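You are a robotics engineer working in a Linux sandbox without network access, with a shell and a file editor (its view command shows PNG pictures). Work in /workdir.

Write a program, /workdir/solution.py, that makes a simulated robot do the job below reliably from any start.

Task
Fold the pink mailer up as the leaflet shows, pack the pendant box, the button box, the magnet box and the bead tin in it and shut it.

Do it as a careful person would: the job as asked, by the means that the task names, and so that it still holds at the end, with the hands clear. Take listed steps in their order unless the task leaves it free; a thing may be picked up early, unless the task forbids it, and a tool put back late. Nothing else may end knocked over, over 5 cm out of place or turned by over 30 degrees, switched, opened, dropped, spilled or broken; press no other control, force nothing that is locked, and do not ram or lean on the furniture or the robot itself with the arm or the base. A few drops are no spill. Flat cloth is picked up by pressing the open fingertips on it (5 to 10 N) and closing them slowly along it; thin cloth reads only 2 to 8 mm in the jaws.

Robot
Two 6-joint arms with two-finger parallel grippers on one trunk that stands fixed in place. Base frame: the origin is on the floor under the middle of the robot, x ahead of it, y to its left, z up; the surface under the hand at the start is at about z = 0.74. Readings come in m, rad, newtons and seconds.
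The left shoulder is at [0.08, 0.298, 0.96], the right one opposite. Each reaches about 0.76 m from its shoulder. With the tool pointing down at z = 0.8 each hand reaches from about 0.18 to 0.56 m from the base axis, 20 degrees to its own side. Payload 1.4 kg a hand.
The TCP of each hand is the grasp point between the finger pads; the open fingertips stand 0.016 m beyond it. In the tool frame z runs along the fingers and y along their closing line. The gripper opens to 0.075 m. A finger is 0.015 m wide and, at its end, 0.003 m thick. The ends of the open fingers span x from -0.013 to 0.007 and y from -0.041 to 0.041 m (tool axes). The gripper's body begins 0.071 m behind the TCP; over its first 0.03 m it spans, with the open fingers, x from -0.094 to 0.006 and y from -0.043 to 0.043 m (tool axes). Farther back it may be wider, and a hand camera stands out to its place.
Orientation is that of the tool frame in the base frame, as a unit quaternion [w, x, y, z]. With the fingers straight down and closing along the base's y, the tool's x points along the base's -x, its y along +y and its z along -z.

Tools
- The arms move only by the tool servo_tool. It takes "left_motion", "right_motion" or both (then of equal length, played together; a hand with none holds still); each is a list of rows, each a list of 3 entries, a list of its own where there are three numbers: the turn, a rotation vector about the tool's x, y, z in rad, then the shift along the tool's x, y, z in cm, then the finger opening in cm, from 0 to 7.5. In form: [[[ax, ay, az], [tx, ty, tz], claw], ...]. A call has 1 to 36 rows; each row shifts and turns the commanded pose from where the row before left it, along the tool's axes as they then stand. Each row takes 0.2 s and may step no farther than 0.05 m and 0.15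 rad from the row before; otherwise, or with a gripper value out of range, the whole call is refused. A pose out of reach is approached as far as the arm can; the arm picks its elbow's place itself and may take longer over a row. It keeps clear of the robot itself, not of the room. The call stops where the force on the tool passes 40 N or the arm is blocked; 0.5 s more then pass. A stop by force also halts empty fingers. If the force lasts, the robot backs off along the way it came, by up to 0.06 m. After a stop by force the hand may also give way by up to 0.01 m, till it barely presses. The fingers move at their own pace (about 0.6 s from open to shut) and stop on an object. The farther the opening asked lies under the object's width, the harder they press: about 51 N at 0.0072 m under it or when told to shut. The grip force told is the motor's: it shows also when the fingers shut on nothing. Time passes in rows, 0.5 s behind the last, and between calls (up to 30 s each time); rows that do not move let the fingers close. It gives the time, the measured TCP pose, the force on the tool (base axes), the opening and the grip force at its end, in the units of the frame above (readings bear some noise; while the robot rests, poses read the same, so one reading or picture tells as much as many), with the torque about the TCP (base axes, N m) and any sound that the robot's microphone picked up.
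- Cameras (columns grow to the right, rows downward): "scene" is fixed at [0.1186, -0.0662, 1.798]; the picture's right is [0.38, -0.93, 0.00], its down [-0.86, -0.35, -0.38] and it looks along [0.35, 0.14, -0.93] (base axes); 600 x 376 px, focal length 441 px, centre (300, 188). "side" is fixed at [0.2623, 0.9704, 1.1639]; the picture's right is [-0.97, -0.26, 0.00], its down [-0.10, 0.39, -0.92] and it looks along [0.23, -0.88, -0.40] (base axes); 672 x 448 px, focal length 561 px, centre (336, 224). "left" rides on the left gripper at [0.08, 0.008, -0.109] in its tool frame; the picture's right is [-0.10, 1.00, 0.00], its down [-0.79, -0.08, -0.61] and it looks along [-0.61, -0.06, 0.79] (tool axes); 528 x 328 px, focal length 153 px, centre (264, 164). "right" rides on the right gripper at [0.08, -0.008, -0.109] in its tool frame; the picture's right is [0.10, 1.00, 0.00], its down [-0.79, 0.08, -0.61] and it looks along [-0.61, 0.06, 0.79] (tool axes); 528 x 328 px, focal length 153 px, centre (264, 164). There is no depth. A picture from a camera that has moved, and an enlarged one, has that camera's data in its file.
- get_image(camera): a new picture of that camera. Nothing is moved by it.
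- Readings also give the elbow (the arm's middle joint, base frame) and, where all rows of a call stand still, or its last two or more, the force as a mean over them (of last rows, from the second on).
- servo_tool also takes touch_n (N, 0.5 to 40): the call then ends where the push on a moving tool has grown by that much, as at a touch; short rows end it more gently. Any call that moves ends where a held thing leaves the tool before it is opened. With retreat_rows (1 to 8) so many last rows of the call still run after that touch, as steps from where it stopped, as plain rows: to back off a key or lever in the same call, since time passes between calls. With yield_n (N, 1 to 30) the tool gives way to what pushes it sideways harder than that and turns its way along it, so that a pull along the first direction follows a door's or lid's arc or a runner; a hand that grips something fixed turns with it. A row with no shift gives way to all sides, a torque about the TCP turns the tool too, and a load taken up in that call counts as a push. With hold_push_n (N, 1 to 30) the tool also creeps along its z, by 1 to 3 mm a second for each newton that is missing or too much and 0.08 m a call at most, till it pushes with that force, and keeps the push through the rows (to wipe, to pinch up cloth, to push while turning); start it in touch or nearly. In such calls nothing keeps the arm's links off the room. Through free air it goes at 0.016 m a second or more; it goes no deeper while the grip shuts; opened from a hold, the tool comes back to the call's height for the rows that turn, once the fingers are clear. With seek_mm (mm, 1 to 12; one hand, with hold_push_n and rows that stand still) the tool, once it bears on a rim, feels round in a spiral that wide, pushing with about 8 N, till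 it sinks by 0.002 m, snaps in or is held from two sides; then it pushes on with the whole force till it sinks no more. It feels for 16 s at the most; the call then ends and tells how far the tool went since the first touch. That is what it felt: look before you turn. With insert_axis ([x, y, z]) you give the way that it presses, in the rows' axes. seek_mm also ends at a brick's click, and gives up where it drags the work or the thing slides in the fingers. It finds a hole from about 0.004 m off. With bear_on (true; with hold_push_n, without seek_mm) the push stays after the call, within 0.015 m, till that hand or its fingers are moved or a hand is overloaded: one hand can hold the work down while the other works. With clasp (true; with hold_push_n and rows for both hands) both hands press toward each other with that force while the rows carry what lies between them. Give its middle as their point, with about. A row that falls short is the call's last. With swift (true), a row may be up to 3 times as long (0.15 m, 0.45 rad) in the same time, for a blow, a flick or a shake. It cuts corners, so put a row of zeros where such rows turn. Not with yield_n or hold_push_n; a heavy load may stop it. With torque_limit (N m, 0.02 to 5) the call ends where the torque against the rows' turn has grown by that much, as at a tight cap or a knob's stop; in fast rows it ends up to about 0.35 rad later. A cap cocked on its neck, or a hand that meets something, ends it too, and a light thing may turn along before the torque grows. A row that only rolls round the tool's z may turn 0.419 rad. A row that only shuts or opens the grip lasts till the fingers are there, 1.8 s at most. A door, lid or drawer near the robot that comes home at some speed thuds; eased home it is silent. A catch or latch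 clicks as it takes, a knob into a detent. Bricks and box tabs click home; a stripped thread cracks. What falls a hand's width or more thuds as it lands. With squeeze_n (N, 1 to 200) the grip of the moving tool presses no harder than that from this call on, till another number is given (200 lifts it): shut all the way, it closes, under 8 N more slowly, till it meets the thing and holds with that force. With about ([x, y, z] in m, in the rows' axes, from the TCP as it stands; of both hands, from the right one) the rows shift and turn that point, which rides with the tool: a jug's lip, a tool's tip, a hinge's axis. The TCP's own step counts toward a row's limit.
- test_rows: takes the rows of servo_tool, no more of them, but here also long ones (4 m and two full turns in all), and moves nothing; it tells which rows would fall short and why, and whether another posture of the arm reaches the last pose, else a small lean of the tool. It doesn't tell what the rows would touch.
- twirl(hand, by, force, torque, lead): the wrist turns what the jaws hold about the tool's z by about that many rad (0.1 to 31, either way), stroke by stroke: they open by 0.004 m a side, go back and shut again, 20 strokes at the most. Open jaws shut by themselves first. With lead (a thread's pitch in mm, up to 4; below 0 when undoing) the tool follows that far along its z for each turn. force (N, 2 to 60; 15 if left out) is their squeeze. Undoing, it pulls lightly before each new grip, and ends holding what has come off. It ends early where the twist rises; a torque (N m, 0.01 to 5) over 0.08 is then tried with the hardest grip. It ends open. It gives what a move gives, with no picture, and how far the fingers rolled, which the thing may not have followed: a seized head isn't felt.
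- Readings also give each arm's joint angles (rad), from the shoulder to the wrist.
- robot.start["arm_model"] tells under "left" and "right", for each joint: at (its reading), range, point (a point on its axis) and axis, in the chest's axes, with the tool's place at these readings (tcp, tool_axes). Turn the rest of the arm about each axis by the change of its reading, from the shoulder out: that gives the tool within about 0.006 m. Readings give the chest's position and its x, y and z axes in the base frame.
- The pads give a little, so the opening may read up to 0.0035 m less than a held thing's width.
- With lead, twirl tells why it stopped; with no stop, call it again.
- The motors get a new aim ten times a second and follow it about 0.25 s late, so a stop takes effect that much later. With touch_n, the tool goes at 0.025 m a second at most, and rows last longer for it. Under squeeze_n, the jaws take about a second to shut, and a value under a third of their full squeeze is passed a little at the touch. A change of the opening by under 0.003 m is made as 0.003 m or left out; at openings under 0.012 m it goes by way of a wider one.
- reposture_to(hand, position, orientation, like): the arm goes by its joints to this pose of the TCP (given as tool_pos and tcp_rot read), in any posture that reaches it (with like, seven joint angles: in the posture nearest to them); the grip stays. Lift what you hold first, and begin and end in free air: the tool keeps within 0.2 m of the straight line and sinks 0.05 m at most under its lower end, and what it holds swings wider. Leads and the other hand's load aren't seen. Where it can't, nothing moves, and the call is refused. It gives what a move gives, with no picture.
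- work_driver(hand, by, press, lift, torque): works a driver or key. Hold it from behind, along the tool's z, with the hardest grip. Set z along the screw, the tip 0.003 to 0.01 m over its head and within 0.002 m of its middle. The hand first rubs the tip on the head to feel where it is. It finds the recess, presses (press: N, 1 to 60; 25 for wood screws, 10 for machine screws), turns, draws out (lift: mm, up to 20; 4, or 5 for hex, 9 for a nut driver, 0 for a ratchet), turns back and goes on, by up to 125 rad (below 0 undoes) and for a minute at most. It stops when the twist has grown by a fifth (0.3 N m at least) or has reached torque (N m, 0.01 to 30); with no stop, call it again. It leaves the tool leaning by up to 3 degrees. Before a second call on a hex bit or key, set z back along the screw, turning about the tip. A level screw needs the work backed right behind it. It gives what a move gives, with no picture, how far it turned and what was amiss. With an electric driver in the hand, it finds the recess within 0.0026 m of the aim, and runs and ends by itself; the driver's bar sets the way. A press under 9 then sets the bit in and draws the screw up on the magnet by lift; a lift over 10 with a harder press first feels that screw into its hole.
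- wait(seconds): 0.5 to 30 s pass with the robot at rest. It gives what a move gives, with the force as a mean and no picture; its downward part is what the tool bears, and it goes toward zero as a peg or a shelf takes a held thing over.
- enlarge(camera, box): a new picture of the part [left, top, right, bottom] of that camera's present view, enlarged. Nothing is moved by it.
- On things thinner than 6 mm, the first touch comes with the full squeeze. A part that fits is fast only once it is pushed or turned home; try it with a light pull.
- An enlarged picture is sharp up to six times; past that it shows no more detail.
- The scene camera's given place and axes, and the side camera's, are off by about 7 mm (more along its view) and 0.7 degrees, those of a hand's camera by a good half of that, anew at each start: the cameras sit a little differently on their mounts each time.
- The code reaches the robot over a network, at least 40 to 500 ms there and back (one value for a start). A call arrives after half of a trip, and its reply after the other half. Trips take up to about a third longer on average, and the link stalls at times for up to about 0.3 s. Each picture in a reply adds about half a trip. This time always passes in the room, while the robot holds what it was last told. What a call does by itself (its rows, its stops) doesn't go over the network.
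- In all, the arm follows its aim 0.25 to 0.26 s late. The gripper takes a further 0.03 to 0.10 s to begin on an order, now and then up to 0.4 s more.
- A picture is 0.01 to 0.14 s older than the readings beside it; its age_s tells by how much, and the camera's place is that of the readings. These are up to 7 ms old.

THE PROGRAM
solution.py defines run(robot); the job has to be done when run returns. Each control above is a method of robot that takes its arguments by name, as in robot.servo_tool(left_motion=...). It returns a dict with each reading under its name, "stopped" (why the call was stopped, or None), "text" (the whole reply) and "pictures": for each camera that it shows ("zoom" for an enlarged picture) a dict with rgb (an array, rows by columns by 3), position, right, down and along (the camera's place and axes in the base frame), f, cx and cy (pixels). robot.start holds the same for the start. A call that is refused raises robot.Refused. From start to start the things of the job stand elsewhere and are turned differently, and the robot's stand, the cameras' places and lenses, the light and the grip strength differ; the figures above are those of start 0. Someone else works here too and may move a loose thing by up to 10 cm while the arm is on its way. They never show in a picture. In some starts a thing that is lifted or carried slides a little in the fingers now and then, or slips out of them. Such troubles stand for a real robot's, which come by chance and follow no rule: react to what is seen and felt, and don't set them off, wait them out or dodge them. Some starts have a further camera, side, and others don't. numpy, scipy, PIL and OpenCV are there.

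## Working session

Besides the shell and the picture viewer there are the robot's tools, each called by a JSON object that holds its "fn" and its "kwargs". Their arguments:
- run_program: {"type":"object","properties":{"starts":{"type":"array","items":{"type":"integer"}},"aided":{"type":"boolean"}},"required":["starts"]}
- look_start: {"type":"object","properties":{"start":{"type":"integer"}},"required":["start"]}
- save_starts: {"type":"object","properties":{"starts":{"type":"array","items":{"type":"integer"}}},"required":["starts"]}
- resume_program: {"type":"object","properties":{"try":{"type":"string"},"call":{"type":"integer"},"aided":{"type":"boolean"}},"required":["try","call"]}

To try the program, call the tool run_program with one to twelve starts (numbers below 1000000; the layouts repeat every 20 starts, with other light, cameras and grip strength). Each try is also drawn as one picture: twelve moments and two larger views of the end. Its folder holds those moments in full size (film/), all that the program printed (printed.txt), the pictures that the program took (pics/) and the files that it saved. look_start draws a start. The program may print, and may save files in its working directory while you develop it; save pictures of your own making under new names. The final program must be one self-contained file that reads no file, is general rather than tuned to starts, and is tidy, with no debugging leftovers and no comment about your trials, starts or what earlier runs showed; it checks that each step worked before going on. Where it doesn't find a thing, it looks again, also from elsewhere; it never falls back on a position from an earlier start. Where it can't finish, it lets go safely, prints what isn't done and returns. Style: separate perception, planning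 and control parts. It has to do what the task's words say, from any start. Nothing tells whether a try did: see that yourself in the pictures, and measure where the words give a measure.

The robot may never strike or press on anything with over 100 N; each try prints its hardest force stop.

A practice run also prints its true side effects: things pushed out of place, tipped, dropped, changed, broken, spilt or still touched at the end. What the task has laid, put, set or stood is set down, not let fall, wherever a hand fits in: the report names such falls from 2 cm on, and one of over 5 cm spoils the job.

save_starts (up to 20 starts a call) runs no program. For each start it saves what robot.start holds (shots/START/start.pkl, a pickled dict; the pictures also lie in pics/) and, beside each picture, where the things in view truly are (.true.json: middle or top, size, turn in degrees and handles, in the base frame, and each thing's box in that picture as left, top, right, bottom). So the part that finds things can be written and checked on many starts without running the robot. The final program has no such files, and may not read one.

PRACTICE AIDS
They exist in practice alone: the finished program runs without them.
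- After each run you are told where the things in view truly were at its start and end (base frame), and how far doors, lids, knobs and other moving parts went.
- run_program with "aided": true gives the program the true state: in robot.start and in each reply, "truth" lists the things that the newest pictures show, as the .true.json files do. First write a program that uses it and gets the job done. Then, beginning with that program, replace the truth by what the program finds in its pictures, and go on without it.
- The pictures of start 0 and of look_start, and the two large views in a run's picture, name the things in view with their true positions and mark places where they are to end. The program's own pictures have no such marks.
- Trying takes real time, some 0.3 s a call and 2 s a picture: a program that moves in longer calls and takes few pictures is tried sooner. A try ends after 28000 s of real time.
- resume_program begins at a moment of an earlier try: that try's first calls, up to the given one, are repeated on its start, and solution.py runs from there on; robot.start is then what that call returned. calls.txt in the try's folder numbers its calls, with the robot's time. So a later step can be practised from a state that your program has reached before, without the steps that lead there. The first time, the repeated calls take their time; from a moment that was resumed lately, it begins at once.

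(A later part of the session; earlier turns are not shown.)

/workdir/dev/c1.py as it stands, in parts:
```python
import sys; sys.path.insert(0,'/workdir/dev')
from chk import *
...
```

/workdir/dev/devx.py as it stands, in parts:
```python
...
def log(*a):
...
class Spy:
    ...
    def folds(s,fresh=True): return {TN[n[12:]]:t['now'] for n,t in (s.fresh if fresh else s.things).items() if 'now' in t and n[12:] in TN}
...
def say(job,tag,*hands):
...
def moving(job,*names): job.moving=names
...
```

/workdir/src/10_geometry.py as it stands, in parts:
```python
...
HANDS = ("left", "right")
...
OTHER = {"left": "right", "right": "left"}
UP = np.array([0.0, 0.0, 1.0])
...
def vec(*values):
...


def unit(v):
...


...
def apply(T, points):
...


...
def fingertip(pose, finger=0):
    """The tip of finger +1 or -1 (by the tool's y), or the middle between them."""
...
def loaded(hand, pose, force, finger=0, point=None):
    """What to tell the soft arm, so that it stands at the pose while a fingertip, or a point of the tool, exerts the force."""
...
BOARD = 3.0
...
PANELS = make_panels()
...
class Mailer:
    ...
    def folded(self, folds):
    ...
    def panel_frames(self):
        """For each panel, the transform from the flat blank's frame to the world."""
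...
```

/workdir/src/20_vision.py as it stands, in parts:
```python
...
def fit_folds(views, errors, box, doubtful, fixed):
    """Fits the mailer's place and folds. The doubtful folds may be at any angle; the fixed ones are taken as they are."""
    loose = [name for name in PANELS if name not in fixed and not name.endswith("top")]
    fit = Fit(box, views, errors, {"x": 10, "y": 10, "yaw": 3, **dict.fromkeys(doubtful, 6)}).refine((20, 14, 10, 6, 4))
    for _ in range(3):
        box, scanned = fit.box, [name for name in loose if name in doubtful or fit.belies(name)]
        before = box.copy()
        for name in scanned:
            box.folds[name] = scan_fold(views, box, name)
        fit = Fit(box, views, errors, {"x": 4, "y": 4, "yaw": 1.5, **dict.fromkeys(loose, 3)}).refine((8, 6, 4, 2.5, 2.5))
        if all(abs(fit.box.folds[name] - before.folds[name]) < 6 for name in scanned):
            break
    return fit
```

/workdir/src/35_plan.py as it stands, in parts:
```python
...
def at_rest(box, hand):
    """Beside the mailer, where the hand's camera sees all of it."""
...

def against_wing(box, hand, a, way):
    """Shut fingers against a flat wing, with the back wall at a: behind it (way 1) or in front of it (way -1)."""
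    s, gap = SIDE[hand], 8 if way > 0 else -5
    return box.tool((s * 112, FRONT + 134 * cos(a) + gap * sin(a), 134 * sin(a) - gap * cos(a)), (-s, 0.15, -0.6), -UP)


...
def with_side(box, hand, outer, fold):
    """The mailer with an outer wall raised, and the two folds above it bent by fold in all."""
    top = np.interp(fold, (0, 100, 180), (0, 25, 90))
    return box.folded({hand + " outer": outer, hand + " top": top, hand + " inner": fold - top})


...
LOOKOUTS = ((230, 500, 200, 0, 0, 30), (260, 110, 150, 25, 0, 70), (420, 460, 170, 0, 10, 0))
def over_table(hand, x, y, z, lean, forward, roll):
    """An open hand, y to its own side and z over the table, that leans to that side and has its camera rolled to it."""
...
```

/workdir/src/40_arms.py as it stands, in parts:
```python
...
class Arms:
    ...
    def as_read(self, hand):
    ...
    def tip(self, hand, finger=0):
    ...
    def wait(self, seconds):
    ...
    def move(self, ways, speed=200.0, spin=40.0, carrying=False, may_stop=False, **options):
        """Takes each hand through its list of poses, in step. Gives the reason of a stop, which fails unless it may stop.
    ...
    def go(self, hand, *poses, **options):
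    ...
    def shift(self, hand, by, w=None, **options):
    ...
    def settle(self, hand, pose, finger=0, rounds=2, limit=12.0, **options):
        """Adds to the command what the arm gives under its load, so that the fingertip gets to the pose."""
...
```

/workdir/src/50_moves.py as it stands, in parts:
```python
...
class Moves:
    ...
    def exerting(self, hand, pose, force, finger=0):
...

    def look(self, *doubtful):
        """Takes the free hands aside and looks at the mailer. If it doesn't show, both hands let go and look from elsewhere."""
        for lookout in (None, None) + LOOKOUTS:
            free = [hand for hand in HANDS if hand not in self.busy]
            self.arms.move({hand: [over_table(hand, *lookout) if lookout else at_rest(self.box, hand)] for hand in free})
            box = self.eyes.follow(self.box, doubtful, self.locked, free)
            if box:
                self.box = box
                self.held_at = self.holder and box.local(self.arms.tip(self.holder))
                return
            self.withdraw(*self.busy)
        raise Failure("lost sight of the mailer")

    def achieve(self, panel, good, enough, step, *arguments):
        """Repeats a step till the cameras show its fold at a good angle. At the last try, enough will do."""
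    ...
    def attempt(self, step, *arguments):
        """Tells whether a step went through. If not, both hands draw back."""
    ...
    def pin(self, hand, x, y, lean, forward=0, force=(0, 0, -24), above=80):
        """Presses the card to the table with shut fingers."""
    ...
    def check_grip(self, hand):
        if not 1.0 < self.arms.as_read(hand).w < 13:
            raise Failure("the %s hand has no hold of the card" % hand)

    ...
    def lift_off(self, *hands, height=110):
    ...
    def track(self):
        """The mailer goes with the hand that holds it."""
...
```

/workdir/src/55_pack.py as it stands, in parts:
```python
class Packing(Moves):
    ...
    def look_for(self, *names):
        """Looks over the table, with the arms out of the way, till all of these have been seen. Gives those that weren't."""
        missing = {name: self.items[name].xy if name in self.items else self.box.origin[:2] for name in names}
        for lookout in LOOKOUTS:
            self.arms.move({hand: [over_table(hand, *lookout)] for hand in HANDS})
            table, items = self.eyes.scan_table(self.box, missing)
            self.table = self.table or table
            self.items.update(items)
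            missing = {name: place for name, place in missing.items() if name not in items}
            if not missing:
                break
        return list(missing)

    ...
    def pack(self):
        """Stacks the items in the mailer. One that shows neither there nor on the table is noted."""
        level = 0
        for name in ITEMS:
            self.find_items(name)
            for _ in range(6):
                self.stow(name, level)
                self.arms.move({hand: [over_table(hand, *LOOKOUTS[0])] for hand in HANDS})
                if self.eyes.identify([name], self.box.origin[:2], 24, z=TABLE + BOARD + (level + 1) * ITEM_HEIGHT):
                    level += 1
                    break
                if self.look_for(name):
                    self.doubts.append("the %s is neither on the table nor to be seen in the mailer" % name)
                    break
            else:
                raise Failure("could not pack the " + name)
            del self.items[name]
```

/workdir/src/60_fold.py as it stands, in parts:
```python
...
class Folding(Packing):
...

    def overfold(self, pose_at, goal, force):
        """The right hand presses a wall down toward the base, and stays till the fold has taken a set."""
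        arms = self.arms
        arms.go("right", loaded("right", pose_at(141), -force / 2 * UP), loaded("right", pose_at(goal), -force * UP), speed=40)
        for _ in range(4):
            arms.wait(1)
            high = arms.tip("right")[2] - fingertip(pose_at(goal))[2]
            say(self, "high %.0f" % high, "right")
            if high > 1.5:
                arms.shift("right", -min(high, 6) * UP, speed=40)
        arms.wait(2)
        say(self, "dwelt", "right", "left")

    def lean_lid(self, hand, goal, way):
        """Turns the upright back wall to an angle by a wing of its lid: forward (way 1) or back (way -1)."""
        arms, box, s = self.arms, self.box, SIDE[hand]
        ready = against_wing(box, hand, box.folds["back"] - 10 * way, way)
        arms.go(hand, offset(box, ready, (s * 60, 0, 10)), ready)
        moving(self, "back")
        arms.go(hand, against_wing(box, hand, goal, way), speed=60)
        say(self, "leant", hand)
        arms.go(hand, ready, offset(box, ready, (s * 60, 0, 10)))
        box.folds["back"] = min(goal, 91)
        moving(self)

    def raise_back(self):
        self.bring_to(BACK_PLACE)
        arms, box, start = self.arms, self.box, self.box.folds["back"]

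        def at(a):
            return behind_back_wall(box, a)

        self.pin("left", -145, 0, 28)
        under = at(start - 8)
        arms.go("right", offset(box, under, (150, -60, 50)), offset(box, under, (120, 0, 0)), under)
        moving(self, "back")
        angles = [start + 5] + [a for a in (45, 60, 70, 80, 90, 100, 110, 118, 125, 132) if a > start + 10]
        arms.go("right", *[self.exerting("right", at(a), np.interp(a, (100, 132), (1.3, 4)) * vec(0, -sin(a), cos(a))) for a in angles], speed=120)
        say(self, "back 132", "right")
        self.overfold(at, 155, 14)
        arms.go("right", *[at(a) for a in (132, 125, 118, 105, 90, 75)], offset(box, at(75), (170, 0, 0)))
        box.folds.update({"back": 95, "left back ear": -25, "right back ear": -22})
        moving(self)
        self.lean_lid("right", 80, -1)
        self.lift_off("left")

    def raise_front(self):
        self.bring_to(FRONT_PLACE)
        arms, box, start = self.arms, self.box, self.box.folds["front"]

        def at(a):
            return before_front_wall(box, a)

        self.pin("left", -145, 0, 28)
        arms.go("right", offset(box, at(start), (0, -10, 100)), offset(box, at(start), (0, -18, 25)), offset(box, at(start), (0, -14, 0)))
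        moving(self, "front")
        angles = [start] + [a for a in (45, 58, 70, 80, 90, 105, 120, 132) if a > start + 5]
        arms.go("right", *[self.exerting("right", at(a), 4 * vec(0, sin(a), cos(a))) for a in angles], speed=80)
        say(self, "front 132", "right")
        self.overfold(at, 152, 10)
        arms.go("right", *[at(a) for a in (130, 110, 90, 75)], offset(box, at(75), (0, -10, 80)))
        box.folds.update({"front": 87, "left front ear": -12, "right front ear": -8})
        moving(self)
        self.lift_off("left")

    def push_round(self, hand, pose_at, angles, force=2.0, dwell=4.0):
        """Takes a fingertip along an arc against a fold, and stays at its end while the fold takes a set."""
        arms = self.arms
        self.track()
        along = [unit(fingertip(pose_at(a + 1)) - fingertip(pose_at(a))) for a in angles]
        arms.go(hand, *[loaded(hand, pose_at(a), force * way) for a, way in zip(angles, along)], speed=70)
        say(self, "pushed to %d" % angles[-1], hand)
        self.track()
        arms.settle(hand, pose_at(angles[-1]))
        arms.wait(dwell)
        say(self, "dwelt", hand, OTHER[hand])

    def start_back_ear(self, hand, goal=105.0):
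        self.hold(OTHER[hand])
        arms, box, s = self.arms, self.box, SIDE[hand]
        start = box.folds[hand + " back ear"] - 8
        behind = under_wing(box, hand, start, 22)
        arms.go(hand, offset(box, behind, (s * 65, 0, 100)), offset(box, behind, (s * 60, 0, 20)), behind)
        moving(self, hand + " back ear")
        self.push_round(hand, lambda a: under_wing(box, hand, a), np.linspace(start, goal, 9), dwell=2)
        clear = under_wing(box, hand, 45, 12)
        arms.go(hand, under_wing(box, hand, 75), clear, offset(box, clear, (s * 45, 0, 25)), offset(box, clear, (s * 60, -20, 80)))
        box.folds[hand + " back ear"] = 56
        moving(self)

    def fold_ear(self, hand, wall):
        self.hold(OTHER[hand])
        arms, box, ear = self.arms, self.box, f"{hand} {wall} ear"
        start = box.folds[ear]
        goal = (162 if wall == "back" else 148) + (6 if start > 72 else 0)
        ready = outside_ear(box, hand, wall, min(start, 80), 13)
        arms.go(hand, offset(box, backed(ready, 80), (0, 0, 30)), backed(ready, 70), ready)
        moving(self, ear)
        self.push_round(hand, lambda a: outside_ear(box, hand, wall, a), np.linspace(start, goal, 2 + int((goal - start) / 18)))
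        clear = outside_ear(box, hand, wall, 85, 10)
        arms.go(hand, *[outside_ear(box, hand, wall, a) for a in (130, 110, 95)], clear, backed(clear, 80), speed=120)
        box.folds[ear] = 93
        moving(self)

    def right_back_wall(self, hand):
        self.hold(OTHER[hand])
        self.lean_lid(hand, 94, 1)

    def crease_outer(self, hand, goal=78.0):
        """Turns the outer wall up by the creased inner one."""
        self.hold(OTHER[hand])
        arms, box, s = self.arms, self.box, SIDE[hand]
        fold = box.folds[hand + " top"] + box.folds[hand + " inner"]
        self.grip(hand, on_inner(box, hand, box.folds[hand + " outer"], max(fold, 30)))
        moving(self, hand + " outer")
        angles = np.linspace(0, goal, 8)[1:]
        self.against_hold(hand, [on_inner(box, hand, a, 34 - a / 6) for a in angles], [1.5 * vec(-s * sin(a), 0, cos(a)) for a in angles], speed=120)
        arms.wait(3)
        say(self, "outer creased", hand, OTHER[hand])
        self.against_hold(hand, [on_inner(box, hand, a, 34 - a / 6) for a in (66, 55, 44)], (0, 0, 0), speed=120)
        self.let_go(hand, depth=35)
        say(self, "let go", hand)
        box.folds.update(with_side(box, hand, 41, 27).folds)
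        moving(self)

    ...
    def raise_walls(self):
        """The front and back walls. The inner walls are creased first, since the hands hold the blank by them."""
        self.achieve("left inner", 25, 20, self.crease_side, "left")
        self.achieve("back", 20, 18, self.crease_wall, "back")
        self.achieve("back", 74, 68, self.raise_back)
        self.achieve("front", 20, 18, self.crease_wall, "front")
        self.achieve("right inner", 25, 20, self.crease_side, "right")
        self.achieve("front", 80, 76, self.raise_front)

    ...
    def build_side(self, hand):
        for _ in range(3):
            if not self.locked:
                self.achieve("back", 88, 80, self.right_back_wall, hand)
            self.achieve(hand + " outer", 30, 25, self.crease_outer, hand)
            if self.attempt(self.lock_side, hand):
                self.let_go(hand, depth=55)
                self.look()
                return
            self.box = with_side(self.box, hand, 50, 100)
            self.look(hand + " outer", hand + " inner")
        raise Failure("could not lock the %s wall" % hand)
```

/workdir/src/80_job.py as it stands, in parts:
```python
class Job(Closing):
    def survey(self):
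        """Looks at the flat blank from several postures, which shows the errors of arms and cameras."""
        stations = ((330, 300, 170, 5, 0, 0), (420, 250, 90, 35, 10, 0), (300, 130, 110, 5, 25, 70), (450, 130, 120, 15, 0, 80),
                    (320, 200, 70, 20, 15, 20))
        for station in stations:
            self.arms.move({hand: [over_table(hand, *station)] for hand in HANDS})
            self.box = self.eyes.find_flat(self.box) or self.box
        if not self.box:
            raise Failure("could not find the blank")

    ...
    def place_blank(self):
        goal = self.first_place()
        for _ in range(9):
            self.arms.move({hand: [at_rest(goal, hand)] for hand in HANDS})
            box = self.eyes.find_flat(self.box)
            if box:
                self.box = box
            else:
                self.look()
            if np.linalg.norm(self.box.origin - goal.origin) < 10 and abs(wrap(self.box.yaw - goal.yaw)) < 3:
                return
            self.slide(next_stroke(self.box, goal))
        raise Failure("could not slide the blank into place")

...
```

View /workdir/pics/m.png

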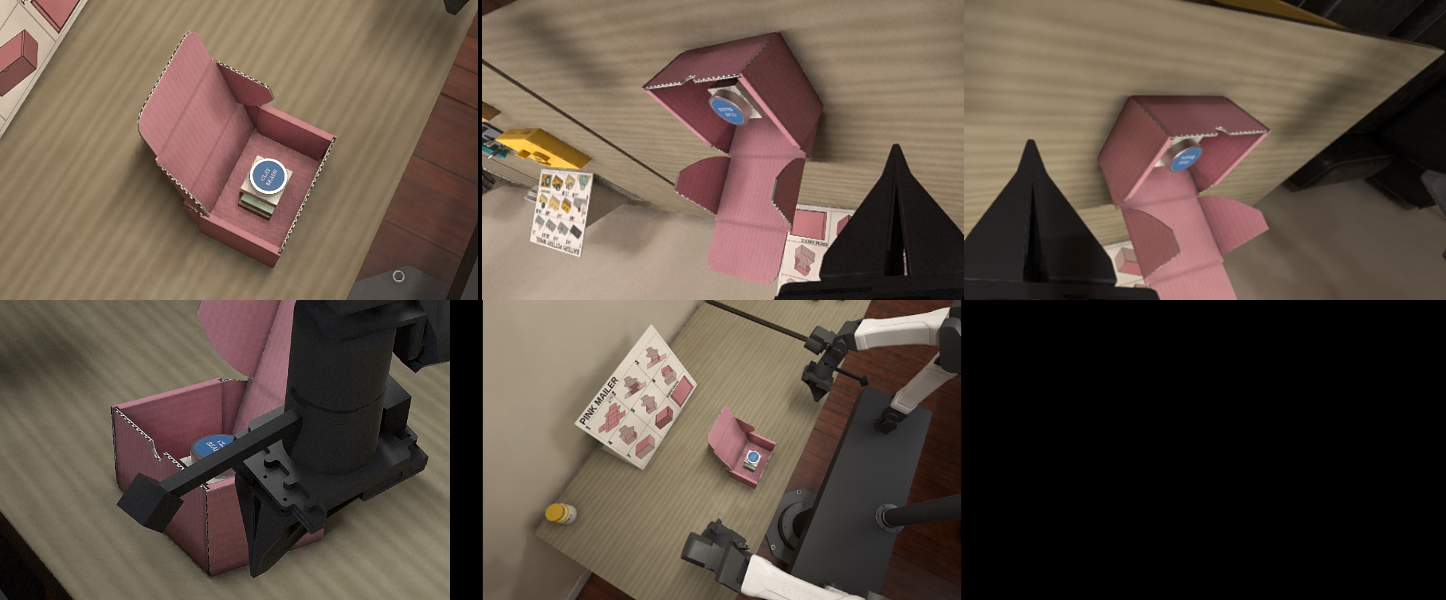

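```bash
cd /workdir && cat > dev/ed.py <<'EOF'
def sub(path, old, new):
    path='/workdir/src/'+path if '/' not in path else path
    s=open(path).read(); assert s.count(old)==1,(path,s.count(old),old); open(path,'w').write(s.replace(old,new))
def cut(path, a, b, new):
    path='/workdir/src/'+path if '/' not in path else path
    s=open(path).read(); i=s.index(a); j=s.index(b,i) if b else len(s); open(path,'w').write(s[:i]+new+s[j:])
EOF
python3 - <<'EOF'
import sys; sys.path.insert(0,'/workdir/dev')
from ed import *
cut('60_fold.py','    def overfold(','    def lean_lid(','''    def overfold(self, wall, pose_at, goal, force):
        """The right hand presses a wall down toward the base, and stays till the fold has taken a set."""
        arms, side = self.arms, 1 if wall == "back" else -1
        arms.go("right", self.exerting("right", pose_at(141), force / 2 * vec(0, -0.5 * side, -1)),
                self.exerting("right", pose_at(goal), force * vec(0, -0.3 * side, -1)), speed=40)
        for _ in range(5):
            high = height_over_wall(self.box, wall, goal, arms.tip("right")) - 4.5
            say(self, "high %.0f" % high, "right")
            if abs(high) > 1.2:
                arms.shift("right", -np.clip(1.3 * high, -6, 6) * UP, speed=40)
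            else:
                arms.wait(1)
        arms.wait(2)
        say(self, "dwelt", "right", "left")

''')
sub('60_fold.py','self.overfold(at, 155, 14)','self.overfold("back", at, 155, 12)')
sub('60_fold.py','self.overfold(at, 152, 10)','self.overfold("front", at, 153, 10)')
sub('60_fold.py','''        box.folds.update({"back": 95, "left back ear": -25, "right back ear": -22})
        moving(self)
        self.lean_lid("right", 80, -1)
        self.lift_off("left")
''','''        box.folds.update({"back": 91, "left back ear": -22, "right back ear": -22})
        moving(self)
        self.lift_off("left")

    def tilt_back(self):
        """Leans the lid back, out of the wrists' way."""
        self.pin("left", -145, 0, 28)
        self.lean_lid("right", 81, -1)
        self.lift_off("left")
''')
sub('60_fold.py','''        self.achieve("back", 74, 68, self.raise_back)
''','''        self.achieve("back", 87, 80, self.raise_back)
        if self.box.folds["back"] > 85:
            self.attempt(self.tilt_back)
            self.look("back")
''')
cut('60_fold.py','    def push_round(','    def start_back_ear(','''    def push_round(self, hand, pose_at, start, goal, dwell):
        """Takes a fingertip along an arc against a fold, harder if it lags, and stays at its end while the fold takes a set."""
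        arms, force = self.arms, 2.0
        angles = np.linspace(start, goal, 2 + int(abs(goal - start) / 26))

        def along(a):
            return unit(fingertip(pose_at(a + 1)) - fingertip(pose_at(a)))

        self.track()
        for first, last in zip(angles, angles[1:]):
            arms.go(hand, *[loaded(hand, pose_at(a), force * along(a)) for a in ((first + last) / 2, last)], speed=70)
            self.track()
            force = np.clip(force + 0.15 * (fingertip(pose_at(last)) - arms.tip(hand)) @ along(last), 1, 6)
            say(self, "pushed to %d f%.1f" % (last, force), hand)
        arms.settle(hand, pose_at(goal))
        arms.wait(dwell)
        say(self, "dwelt", hand, OTHER[hand])

''')
sub('60_fold.py','np.linspace(start, goal, 9), dwell=2)','start, goal, 2)')
sub('60_fold.py','np.linspace(start, goal, 2 + int((goal - start) / 18)))','start, goal, 4)')
sub('60_fold.py','(162 if wall == "back" else 148) + (6 if start > 72 else 0)','(167 if wall == "back" else 150) + (4 if start > 72 else 0)')
sub('60_fold.py','self.lean_lid(hand, 94, 1)','self.lean_lid(hand, 88, 1)')
sub('60_fold.py','''            if not self.locked:
                self.achieve("back", 88, 80, self.right_back_wall, hand)
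            self.achieve(hand + " outer", 30, 25, self.crease_outer, hand)
''','''            self.achieve(hand + " outer", 28, 24, self.crease_outer, hand)
            if not self.locked:
                self.achieve("back", 85, 78, self.right_back_wall, hand)
''')
sub('60_fold.py','''            self.box = with_side(self.box, hand, 50, 100)
''','''            self.box.folds.update({hand + " outer": 51, hand + " top": 38, hand + " inner": 71})
''')
sub('60_fold.py','with_side(box, hand, 41, 27)','with_side(box, hand, 37, 32)')
sub('35_plan.py','np.interp(fold, (0, 100, 180), (0, 25, 90))','np.interp(fold, (35, 100, 180), (0, 25, 90))')
sub('35_plan.py','''def against_wing(''','''def height_over_wall(box, wall, a, point):
    """How far a point lies outside the middle of a wall that is folded by a."""
    return BOARD / 2 - apply(np.linalg.inv(box.folded({wall: a}).panel_frames()[wall]), point)[2]


def against_wing(''')
sub('20_vision.py','''    loose = [name for name in PANELS if name not in fixed and not name.endswith("top")]
''','''    fixed = fixed if box.folds["back"] < 50 else fixed + ["base"]
    loose = [name for name in PANELS if name not in fixed and not name.endswith("top")]
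''')
sub('50_moves.py','''            self.arms.move({hand: [over_table(hand, *lookout) if lookout else at_rest(self.box, hand)] for hand in free})
''','''            self.step_aside({hand: over_table(hand, *lookout) if lookout else at_rest(self.box, hand) for hand in free})
''')
sub('50_moves.py','''    def look(self, *doubtful):''','''    def step_aside(self, poses):
        """Takes hands to poses in free air. If that is stopped, each goes alone and more slowly."""
        if poses and self.arms.move({hand: [pose] for hand, pose in poses.items()}, may_stop=True):
            for hand, pose in poses.items():
                self.arms.go(hand, pose, speed=100, spin=20, may_stop=True)

    def look(self, *doubtful):''')
sub('50_moves.py','''        if not 1.0 < self.arms.as_read(hand).w < 13:''','''        log("   w %.1f" % self.arms.as_read(hand).w)
        if not 0.5 < self.arms.as_read(hand).w < 13:''')
sub('55_pack.py','''            self.arms.move({hand: [over_table(hand, *lookout)] for hand in HANDS})''','''            self.step_aside({hand: over_table(hand, *lookout) for hand in HANDS})''')
sub('55_pack.py','''                self.arms.move({hand: [over_table(hand, *LOOKOUTS[0])] for hand in HANDS})''','''                self.step_aside({hand: over_table(hand, *LOOKOUTS[0]) for hand in HANDS})''')
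sub('80_job.py','''self.arms.move({hand: [over_table(hand, *station)] for hand in HANDS})''','''self.step_aside({hand: over_table(hand, *station) for hand in HANDS})''')
sub('80_job.py','''self.arms.move({hand: [at_rest(goal, hand)] for hand in HANDS})''','''self.step_aside({hand: at_rest(goal, hand) for hand in HANDS})''')
EOF
dev/mk.sh; cat dev/fo.py; for s in 10 11; do sed -n '/checkpoint flaps /,$p' runs/060_start$s/log.txt | grep -v checkpoint | cut -c1-150; done
```

```text
import sys; sys.path.insert(0,'/workdir'); from solution import *
from dev.vs import true_box
import glob
fs=sorted(glob.glob(sys.argv[1])); part=int(sys.argv[2]); mod=int(sys.argv[3]); n=0
for f in fs:
    d=loadsee(f)
    if d['truth'] is None or max(d['start'].folds.values())==0: continue
    n+=1
    if n%mod!=part: continue
    b=true_box(d); V=[v for v in d['views'] if v.pose is None or v.pose.p[2]>860]; st=d['start']; fixed=list(d.get('fixed',()))
    if 'fixed' not in d:
        for h in HANDS:
            if st.folds[h+' outer']>80: fixed+=hanging_on(h+' outer')
    t0=time.time(); fit=fit_folds(V,d['errors'],st,d.get('doubtful',()),fixed); e=fit.box
    print(f[9:-4],'%.2f'%fit.score(),b.local(e.origin)[:2],'%.1f'%wrap(e.yaw-b.yaw),' '.join('%s=%.0f/%.0f(%.0f)'%(short(k),v,b.folds[k],st.folds[k]) for k,v in e.folds.items() if abs(v-b.folds[k])>5),'%.0fs'%(time.time()-t0),flush=True)
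   see 480 (417,4,-91.0) sc 0.71 miss [ 1.3 -1.7] -0.2 TK=5/0
482 t758 gripped |l -39,51,222 lag -1,2,-2 F 1,-1,0 w2 | TK=2 LID=2
484 t765 wing 90 |r 77,9,133 lag -3,-2,2 F 2,1,0 w49 |l -38,48,221 lag -2,5,-1 F -1,-1,0 w2 |box 0,-8,1 -1 t0 | RW=83
485 t767 wing 163 |r 30,35,134 lag -2,2,1 F 0,2,0 w20 |l -39,49,221 lag -1,3,-2 F -2,0,-1 w2 |box -1,-4,2 -0 t0 | RW=164
486 t772 dwelt |r 30,46,133 lag -1,1,1 F 1,-2,0 w17 |box -1,-3,2 -0 t0 | RW=166
   see 490 (416,6,-91.5) sc 0.79 miss [ 1.5 -1.8] 0.3 RW=95/96
492 t787 gripped |r 42,46,220 lag -2,1,0 F -1,0,-1 w2 |box 2,-1,2 -1 t0 | RW=96
496 t794 wing 90 |l -75,4,133 lag 0,1,1 F -1,2,-1 w47 |r 42,45,220 lag -2,1,0 F 0,-1,1 w2 |box 2,-3,2 +0 t0 | LW=86
497 t796 wing 163 |l -31,36,130 lag 3,0,4 F -2,-2,0 w17 |r 44,45,220 lag -4,1,0 F 4,0,1 w2 |box 5,-3,2 -1 t0 | LW=159 LID=-0 TK=4 BW=90
498 t801 dwelt |l -31,44,131 lag 2,0,3 F -1,-1,0 w17 |box 5,-3,2 -1 t0 | 
   see 502 (416,3,-92.0) sc 0.76 miss [-0.4 -1.9] -0.3 TK=8/3 LW=93/92
505 t813 rim |l -78,-20,81 lag -19,-12,-19 F -2,2,17 |box 0,-2,1 -0 t0 | LW=92
507 t821 tuck |r 38,44,180 lag 2,3,-1 F 3,-2,2 w2 |l -78,-20,81 lag -19,-12,-19 F -1,1,16 |box 0,-1,2 +1 t0 | TK=95 LID=-10
   see 513 (417,4,-91.6) sc 0.84 miss [ 0.7 -1.9] 0.3 TK=53/54
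515 t836 ridge (2, 85, 2) |r 27,6,185 lag -2,0,-1 F 1,0,1 w48 |l -77,-20,81 lag -20,-12,-19 F 0,0,14 |box 1,-2,1 +0 t0 | TK=78 LID=6
516 t837 ridge (10, 107, -2) |r 26,-6,161 lag -1,1,-2 F 1,0,4 w48 |l -77,-20,81 lag -20,-12,-19 F -1,0,15 |box 2,-2,1 +0 t0 | TK=106 LID=13
517 t839 ridge (36, 109, 15) |r 24,-31,126 lag 1,-2,-2 F -2,2,2 w49 |l -77,-20,81 lag -20,-12,-19 F -1,0,15 |box 2,-2,1 +0 t0 | TK=114 LID=30
518 t841 ridge (59, 108, 30) |r 23,-41,91 lag 2,-3,-4 F 1,-2,4 w52 |l -77,-20,81 lag -20,-12,-19 F -1,1,15 |box 2,-2,1 +0 t0 | LID=51
519 t842 down (62, 27, 56, 2) |r 24,3,117 lag 5,-14,-10 F -1,1,3 w56 |box 2,-2,1 +0 t0 | TK=111
520 t843 down (66, 20, 65, 3) |r 24,3,115 lag 7,-20,-14 F 0,1,6 w66 |box 2,-2,1 +0 t0 | 
521 t844 down (70, 12, 74, 3) |r 25,-2,107 lag 6,-16,-9 F 0,3,2 w75 |box 2,-3,1 +0 t0 | TK=108 LID=60
522 t845 down (77, 4, 74, 4) |r 26,-8,95 lag 6,-13,-4 F 1,-1,2 w75 |box 2,-3,1 +0 t0 | TK=102 LID=75
523 t846 down (84, -2, 74, 4) |r 28,-9,87 lag 4,-10,-2 F 0,-1,2 w75 |box 2,-3,1 +0 t0 | TK=96 LID=83 FW=89
524 t847 down (90, -8, 74, 4) |r 27,-10,80 lag 3,-6,-1 F 0,0,1 w75 |box 2,-3,1 +0 t0 | LID=91 TK=89
525 t848 down (90, -8, 74, 8) |r 29,-11,78 lag 7,-10,-4 F -1,0,3 w75 |box 2,-3,1 +0 t0 | 
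526 t852 pressed |r 28,-11,78 lag 7,-10,-4 F 0,0,4 w75 |box 2,-3,1 +0 t0 | 
   see 531 (416,3,-91.8) sc 0.91 miss [ 1. -2.] 0.5 LID=92/92
   see 476 (416,2,-90.2) sc 0.71 miss [ 0.4 -0.1] -0.0 
478 t816 gripped |l -40,48,220 lag 0,2,0 F 1,1,1 w2 | TK=-2 LID=3 BW=90
480 t823 wing 90 |r 75,4,131 lag -1,1,3 F 2,1,0 w49 |l -39,46,220 lag -1,4,0 F 0,0,1 w2 |box 0,-7,2 -1 t0 | RW=87 LID=1
481 t826 wing 163 |r 27,30,132 lag 1,6,2 F 1,2,1 w17 |l -39,47,220 lag -1,3,0 F 1,0,1 w2 |box 0,-5,2 -0 t0 | RW=163 TK=0
482 t830 dwelt |r 27,39,132 lag 1,6,2 F 1,0,1 w17 |box -1,-5,2 -0 t0 | 
   see 486 (411,3,-90.8) sc 0.81 miss [ 1.2 -0.9] -0.3 RW=94/95
488 t844 gripped |r 37,46,219 lag 3,1,1 F -2,2,0 w2 |box 2,-3,2 -1 t0 | RW=94
492 t852 wing 90 |l -77,2,132 lag 2,1,2 F 0,2,-1 w50 |r 36,44,219 lag 4,3,1 F 1,0,1 w2 |box 2,-4,1 +1 t0 | LW=83
493 t855 wing 163 |l -32,32,131 lag 4,3,3 F -1,-2,1 w18 |r 36,44,219 lag 4,4,1 F 0,1,0 w2 |box 3,-4,1 +1 t0 | LW=161 LT=90 LI=90
494 t860 dwelt |l -32,40,132 lag 3,4,2 F -1,-1,-1 w18 |box 3,-4,1 +1 t0 | 
   see 498 (407,0,-90.2) sc 0.78 miss [ 0.9 -0.2] 0.1 LW=93/92
501 t872 rim |l -79,-21,80 lag -19,-11,-19 F 0,1,15 | LW=92
503 t880 tuck |r 38,43,183 lag 2,4,-4 F 1,-1,3 w2 |l -78,-21,80 lag -20,-11,-18 F -1,0,15 |box 1,0,1 +1 t0 | TK=95 LID=-10
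   see 509 (408,1,-89.7) sc 0.85 miss [ 1.  -0.8] 0.5 TK=54/54
511 t895 ridge (2, 85, 2) |r 25,3,185 lag 0,2,-1 F 0,1,2 w49 |l -78,-21,80 lag -20,-10,-18 F 0,0,14 | TK=80 LID=6
512 t897 ridge (10, 107, -2) |r 24,-9,161 lag 1,3,-2 F 1,-2,3 w49 |l -78,-21,80 lag -20,-10,-18 F -1,0,14 | TK=104 LID=14
513 t899 ridge (36, 109, 15) |r 21,-30,129 lag 4,-3,-5 F 0,1,5 w50 |l -78,-21,80 lag -20,-10,-18 F -1,0,13 | TK=115 LID=27
514 t901 ridge (59, 108, 30) |r 20,-42,92 lag 5,-1,-5 F -1,1,3 w52 |l -78,-21,80 lag -20,-10,-18 F -1,0,15 | LID=52
515 t902 down (62, 27, 56, 2) |r 20,1,118 lag 9,-12,-12 F 0,0,2 w56 | TK=111
516 t903 down (66, 20, 65, 3) |r 21,-1,112 lag 10,-16,-12 F 0,0,4 w65 |box 1,-2,1 -0 t0 | LID=57
517 t904 down (70, 12, 74, 3) |r 21,-2,109 lag 10,-16,-10 F -1,2,1 w74 |box 2,-2,1 -0 t0 | TK=108 LID=61
518 t906 down (77, 4, 74, 4) |r 22,-9,97 lag 10,-13,-6 F 0,0,2 w74 |box 2,-2,1 -0 t0 | TK=102 LID=75
519 t906 down (84, -2, 74, 4) |r 23,-11,88 lag 8,-9,-4 F 0,0,1 w74 |box 2,-2,1 -0 t0 | LID=84 TK=96 FW=89
520 t907 down (90, -8, 74, 4) |r 24,-11,81 lag 7,-6,-3 F 0,-1,2 w74 |box 2,-2,1 -0 t0 | LID=91 TK=89
521 t908 down (90, -8, 74, 8) |r 24,-12,80 lag 11,-9,-5 F -1,-1,4 w74 |box 2,-2,1 -0 t0 | 
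522 t913 pressed |r 24,-13,80 lag 11,-9,-5 F 0,0,6 w74 |box 2,-2,1 -0 t0 | 
   see 527 (407,-0,-90.3) sc 0.89 miss [ 1.  -0.7] 0.1 LID=91/92
```

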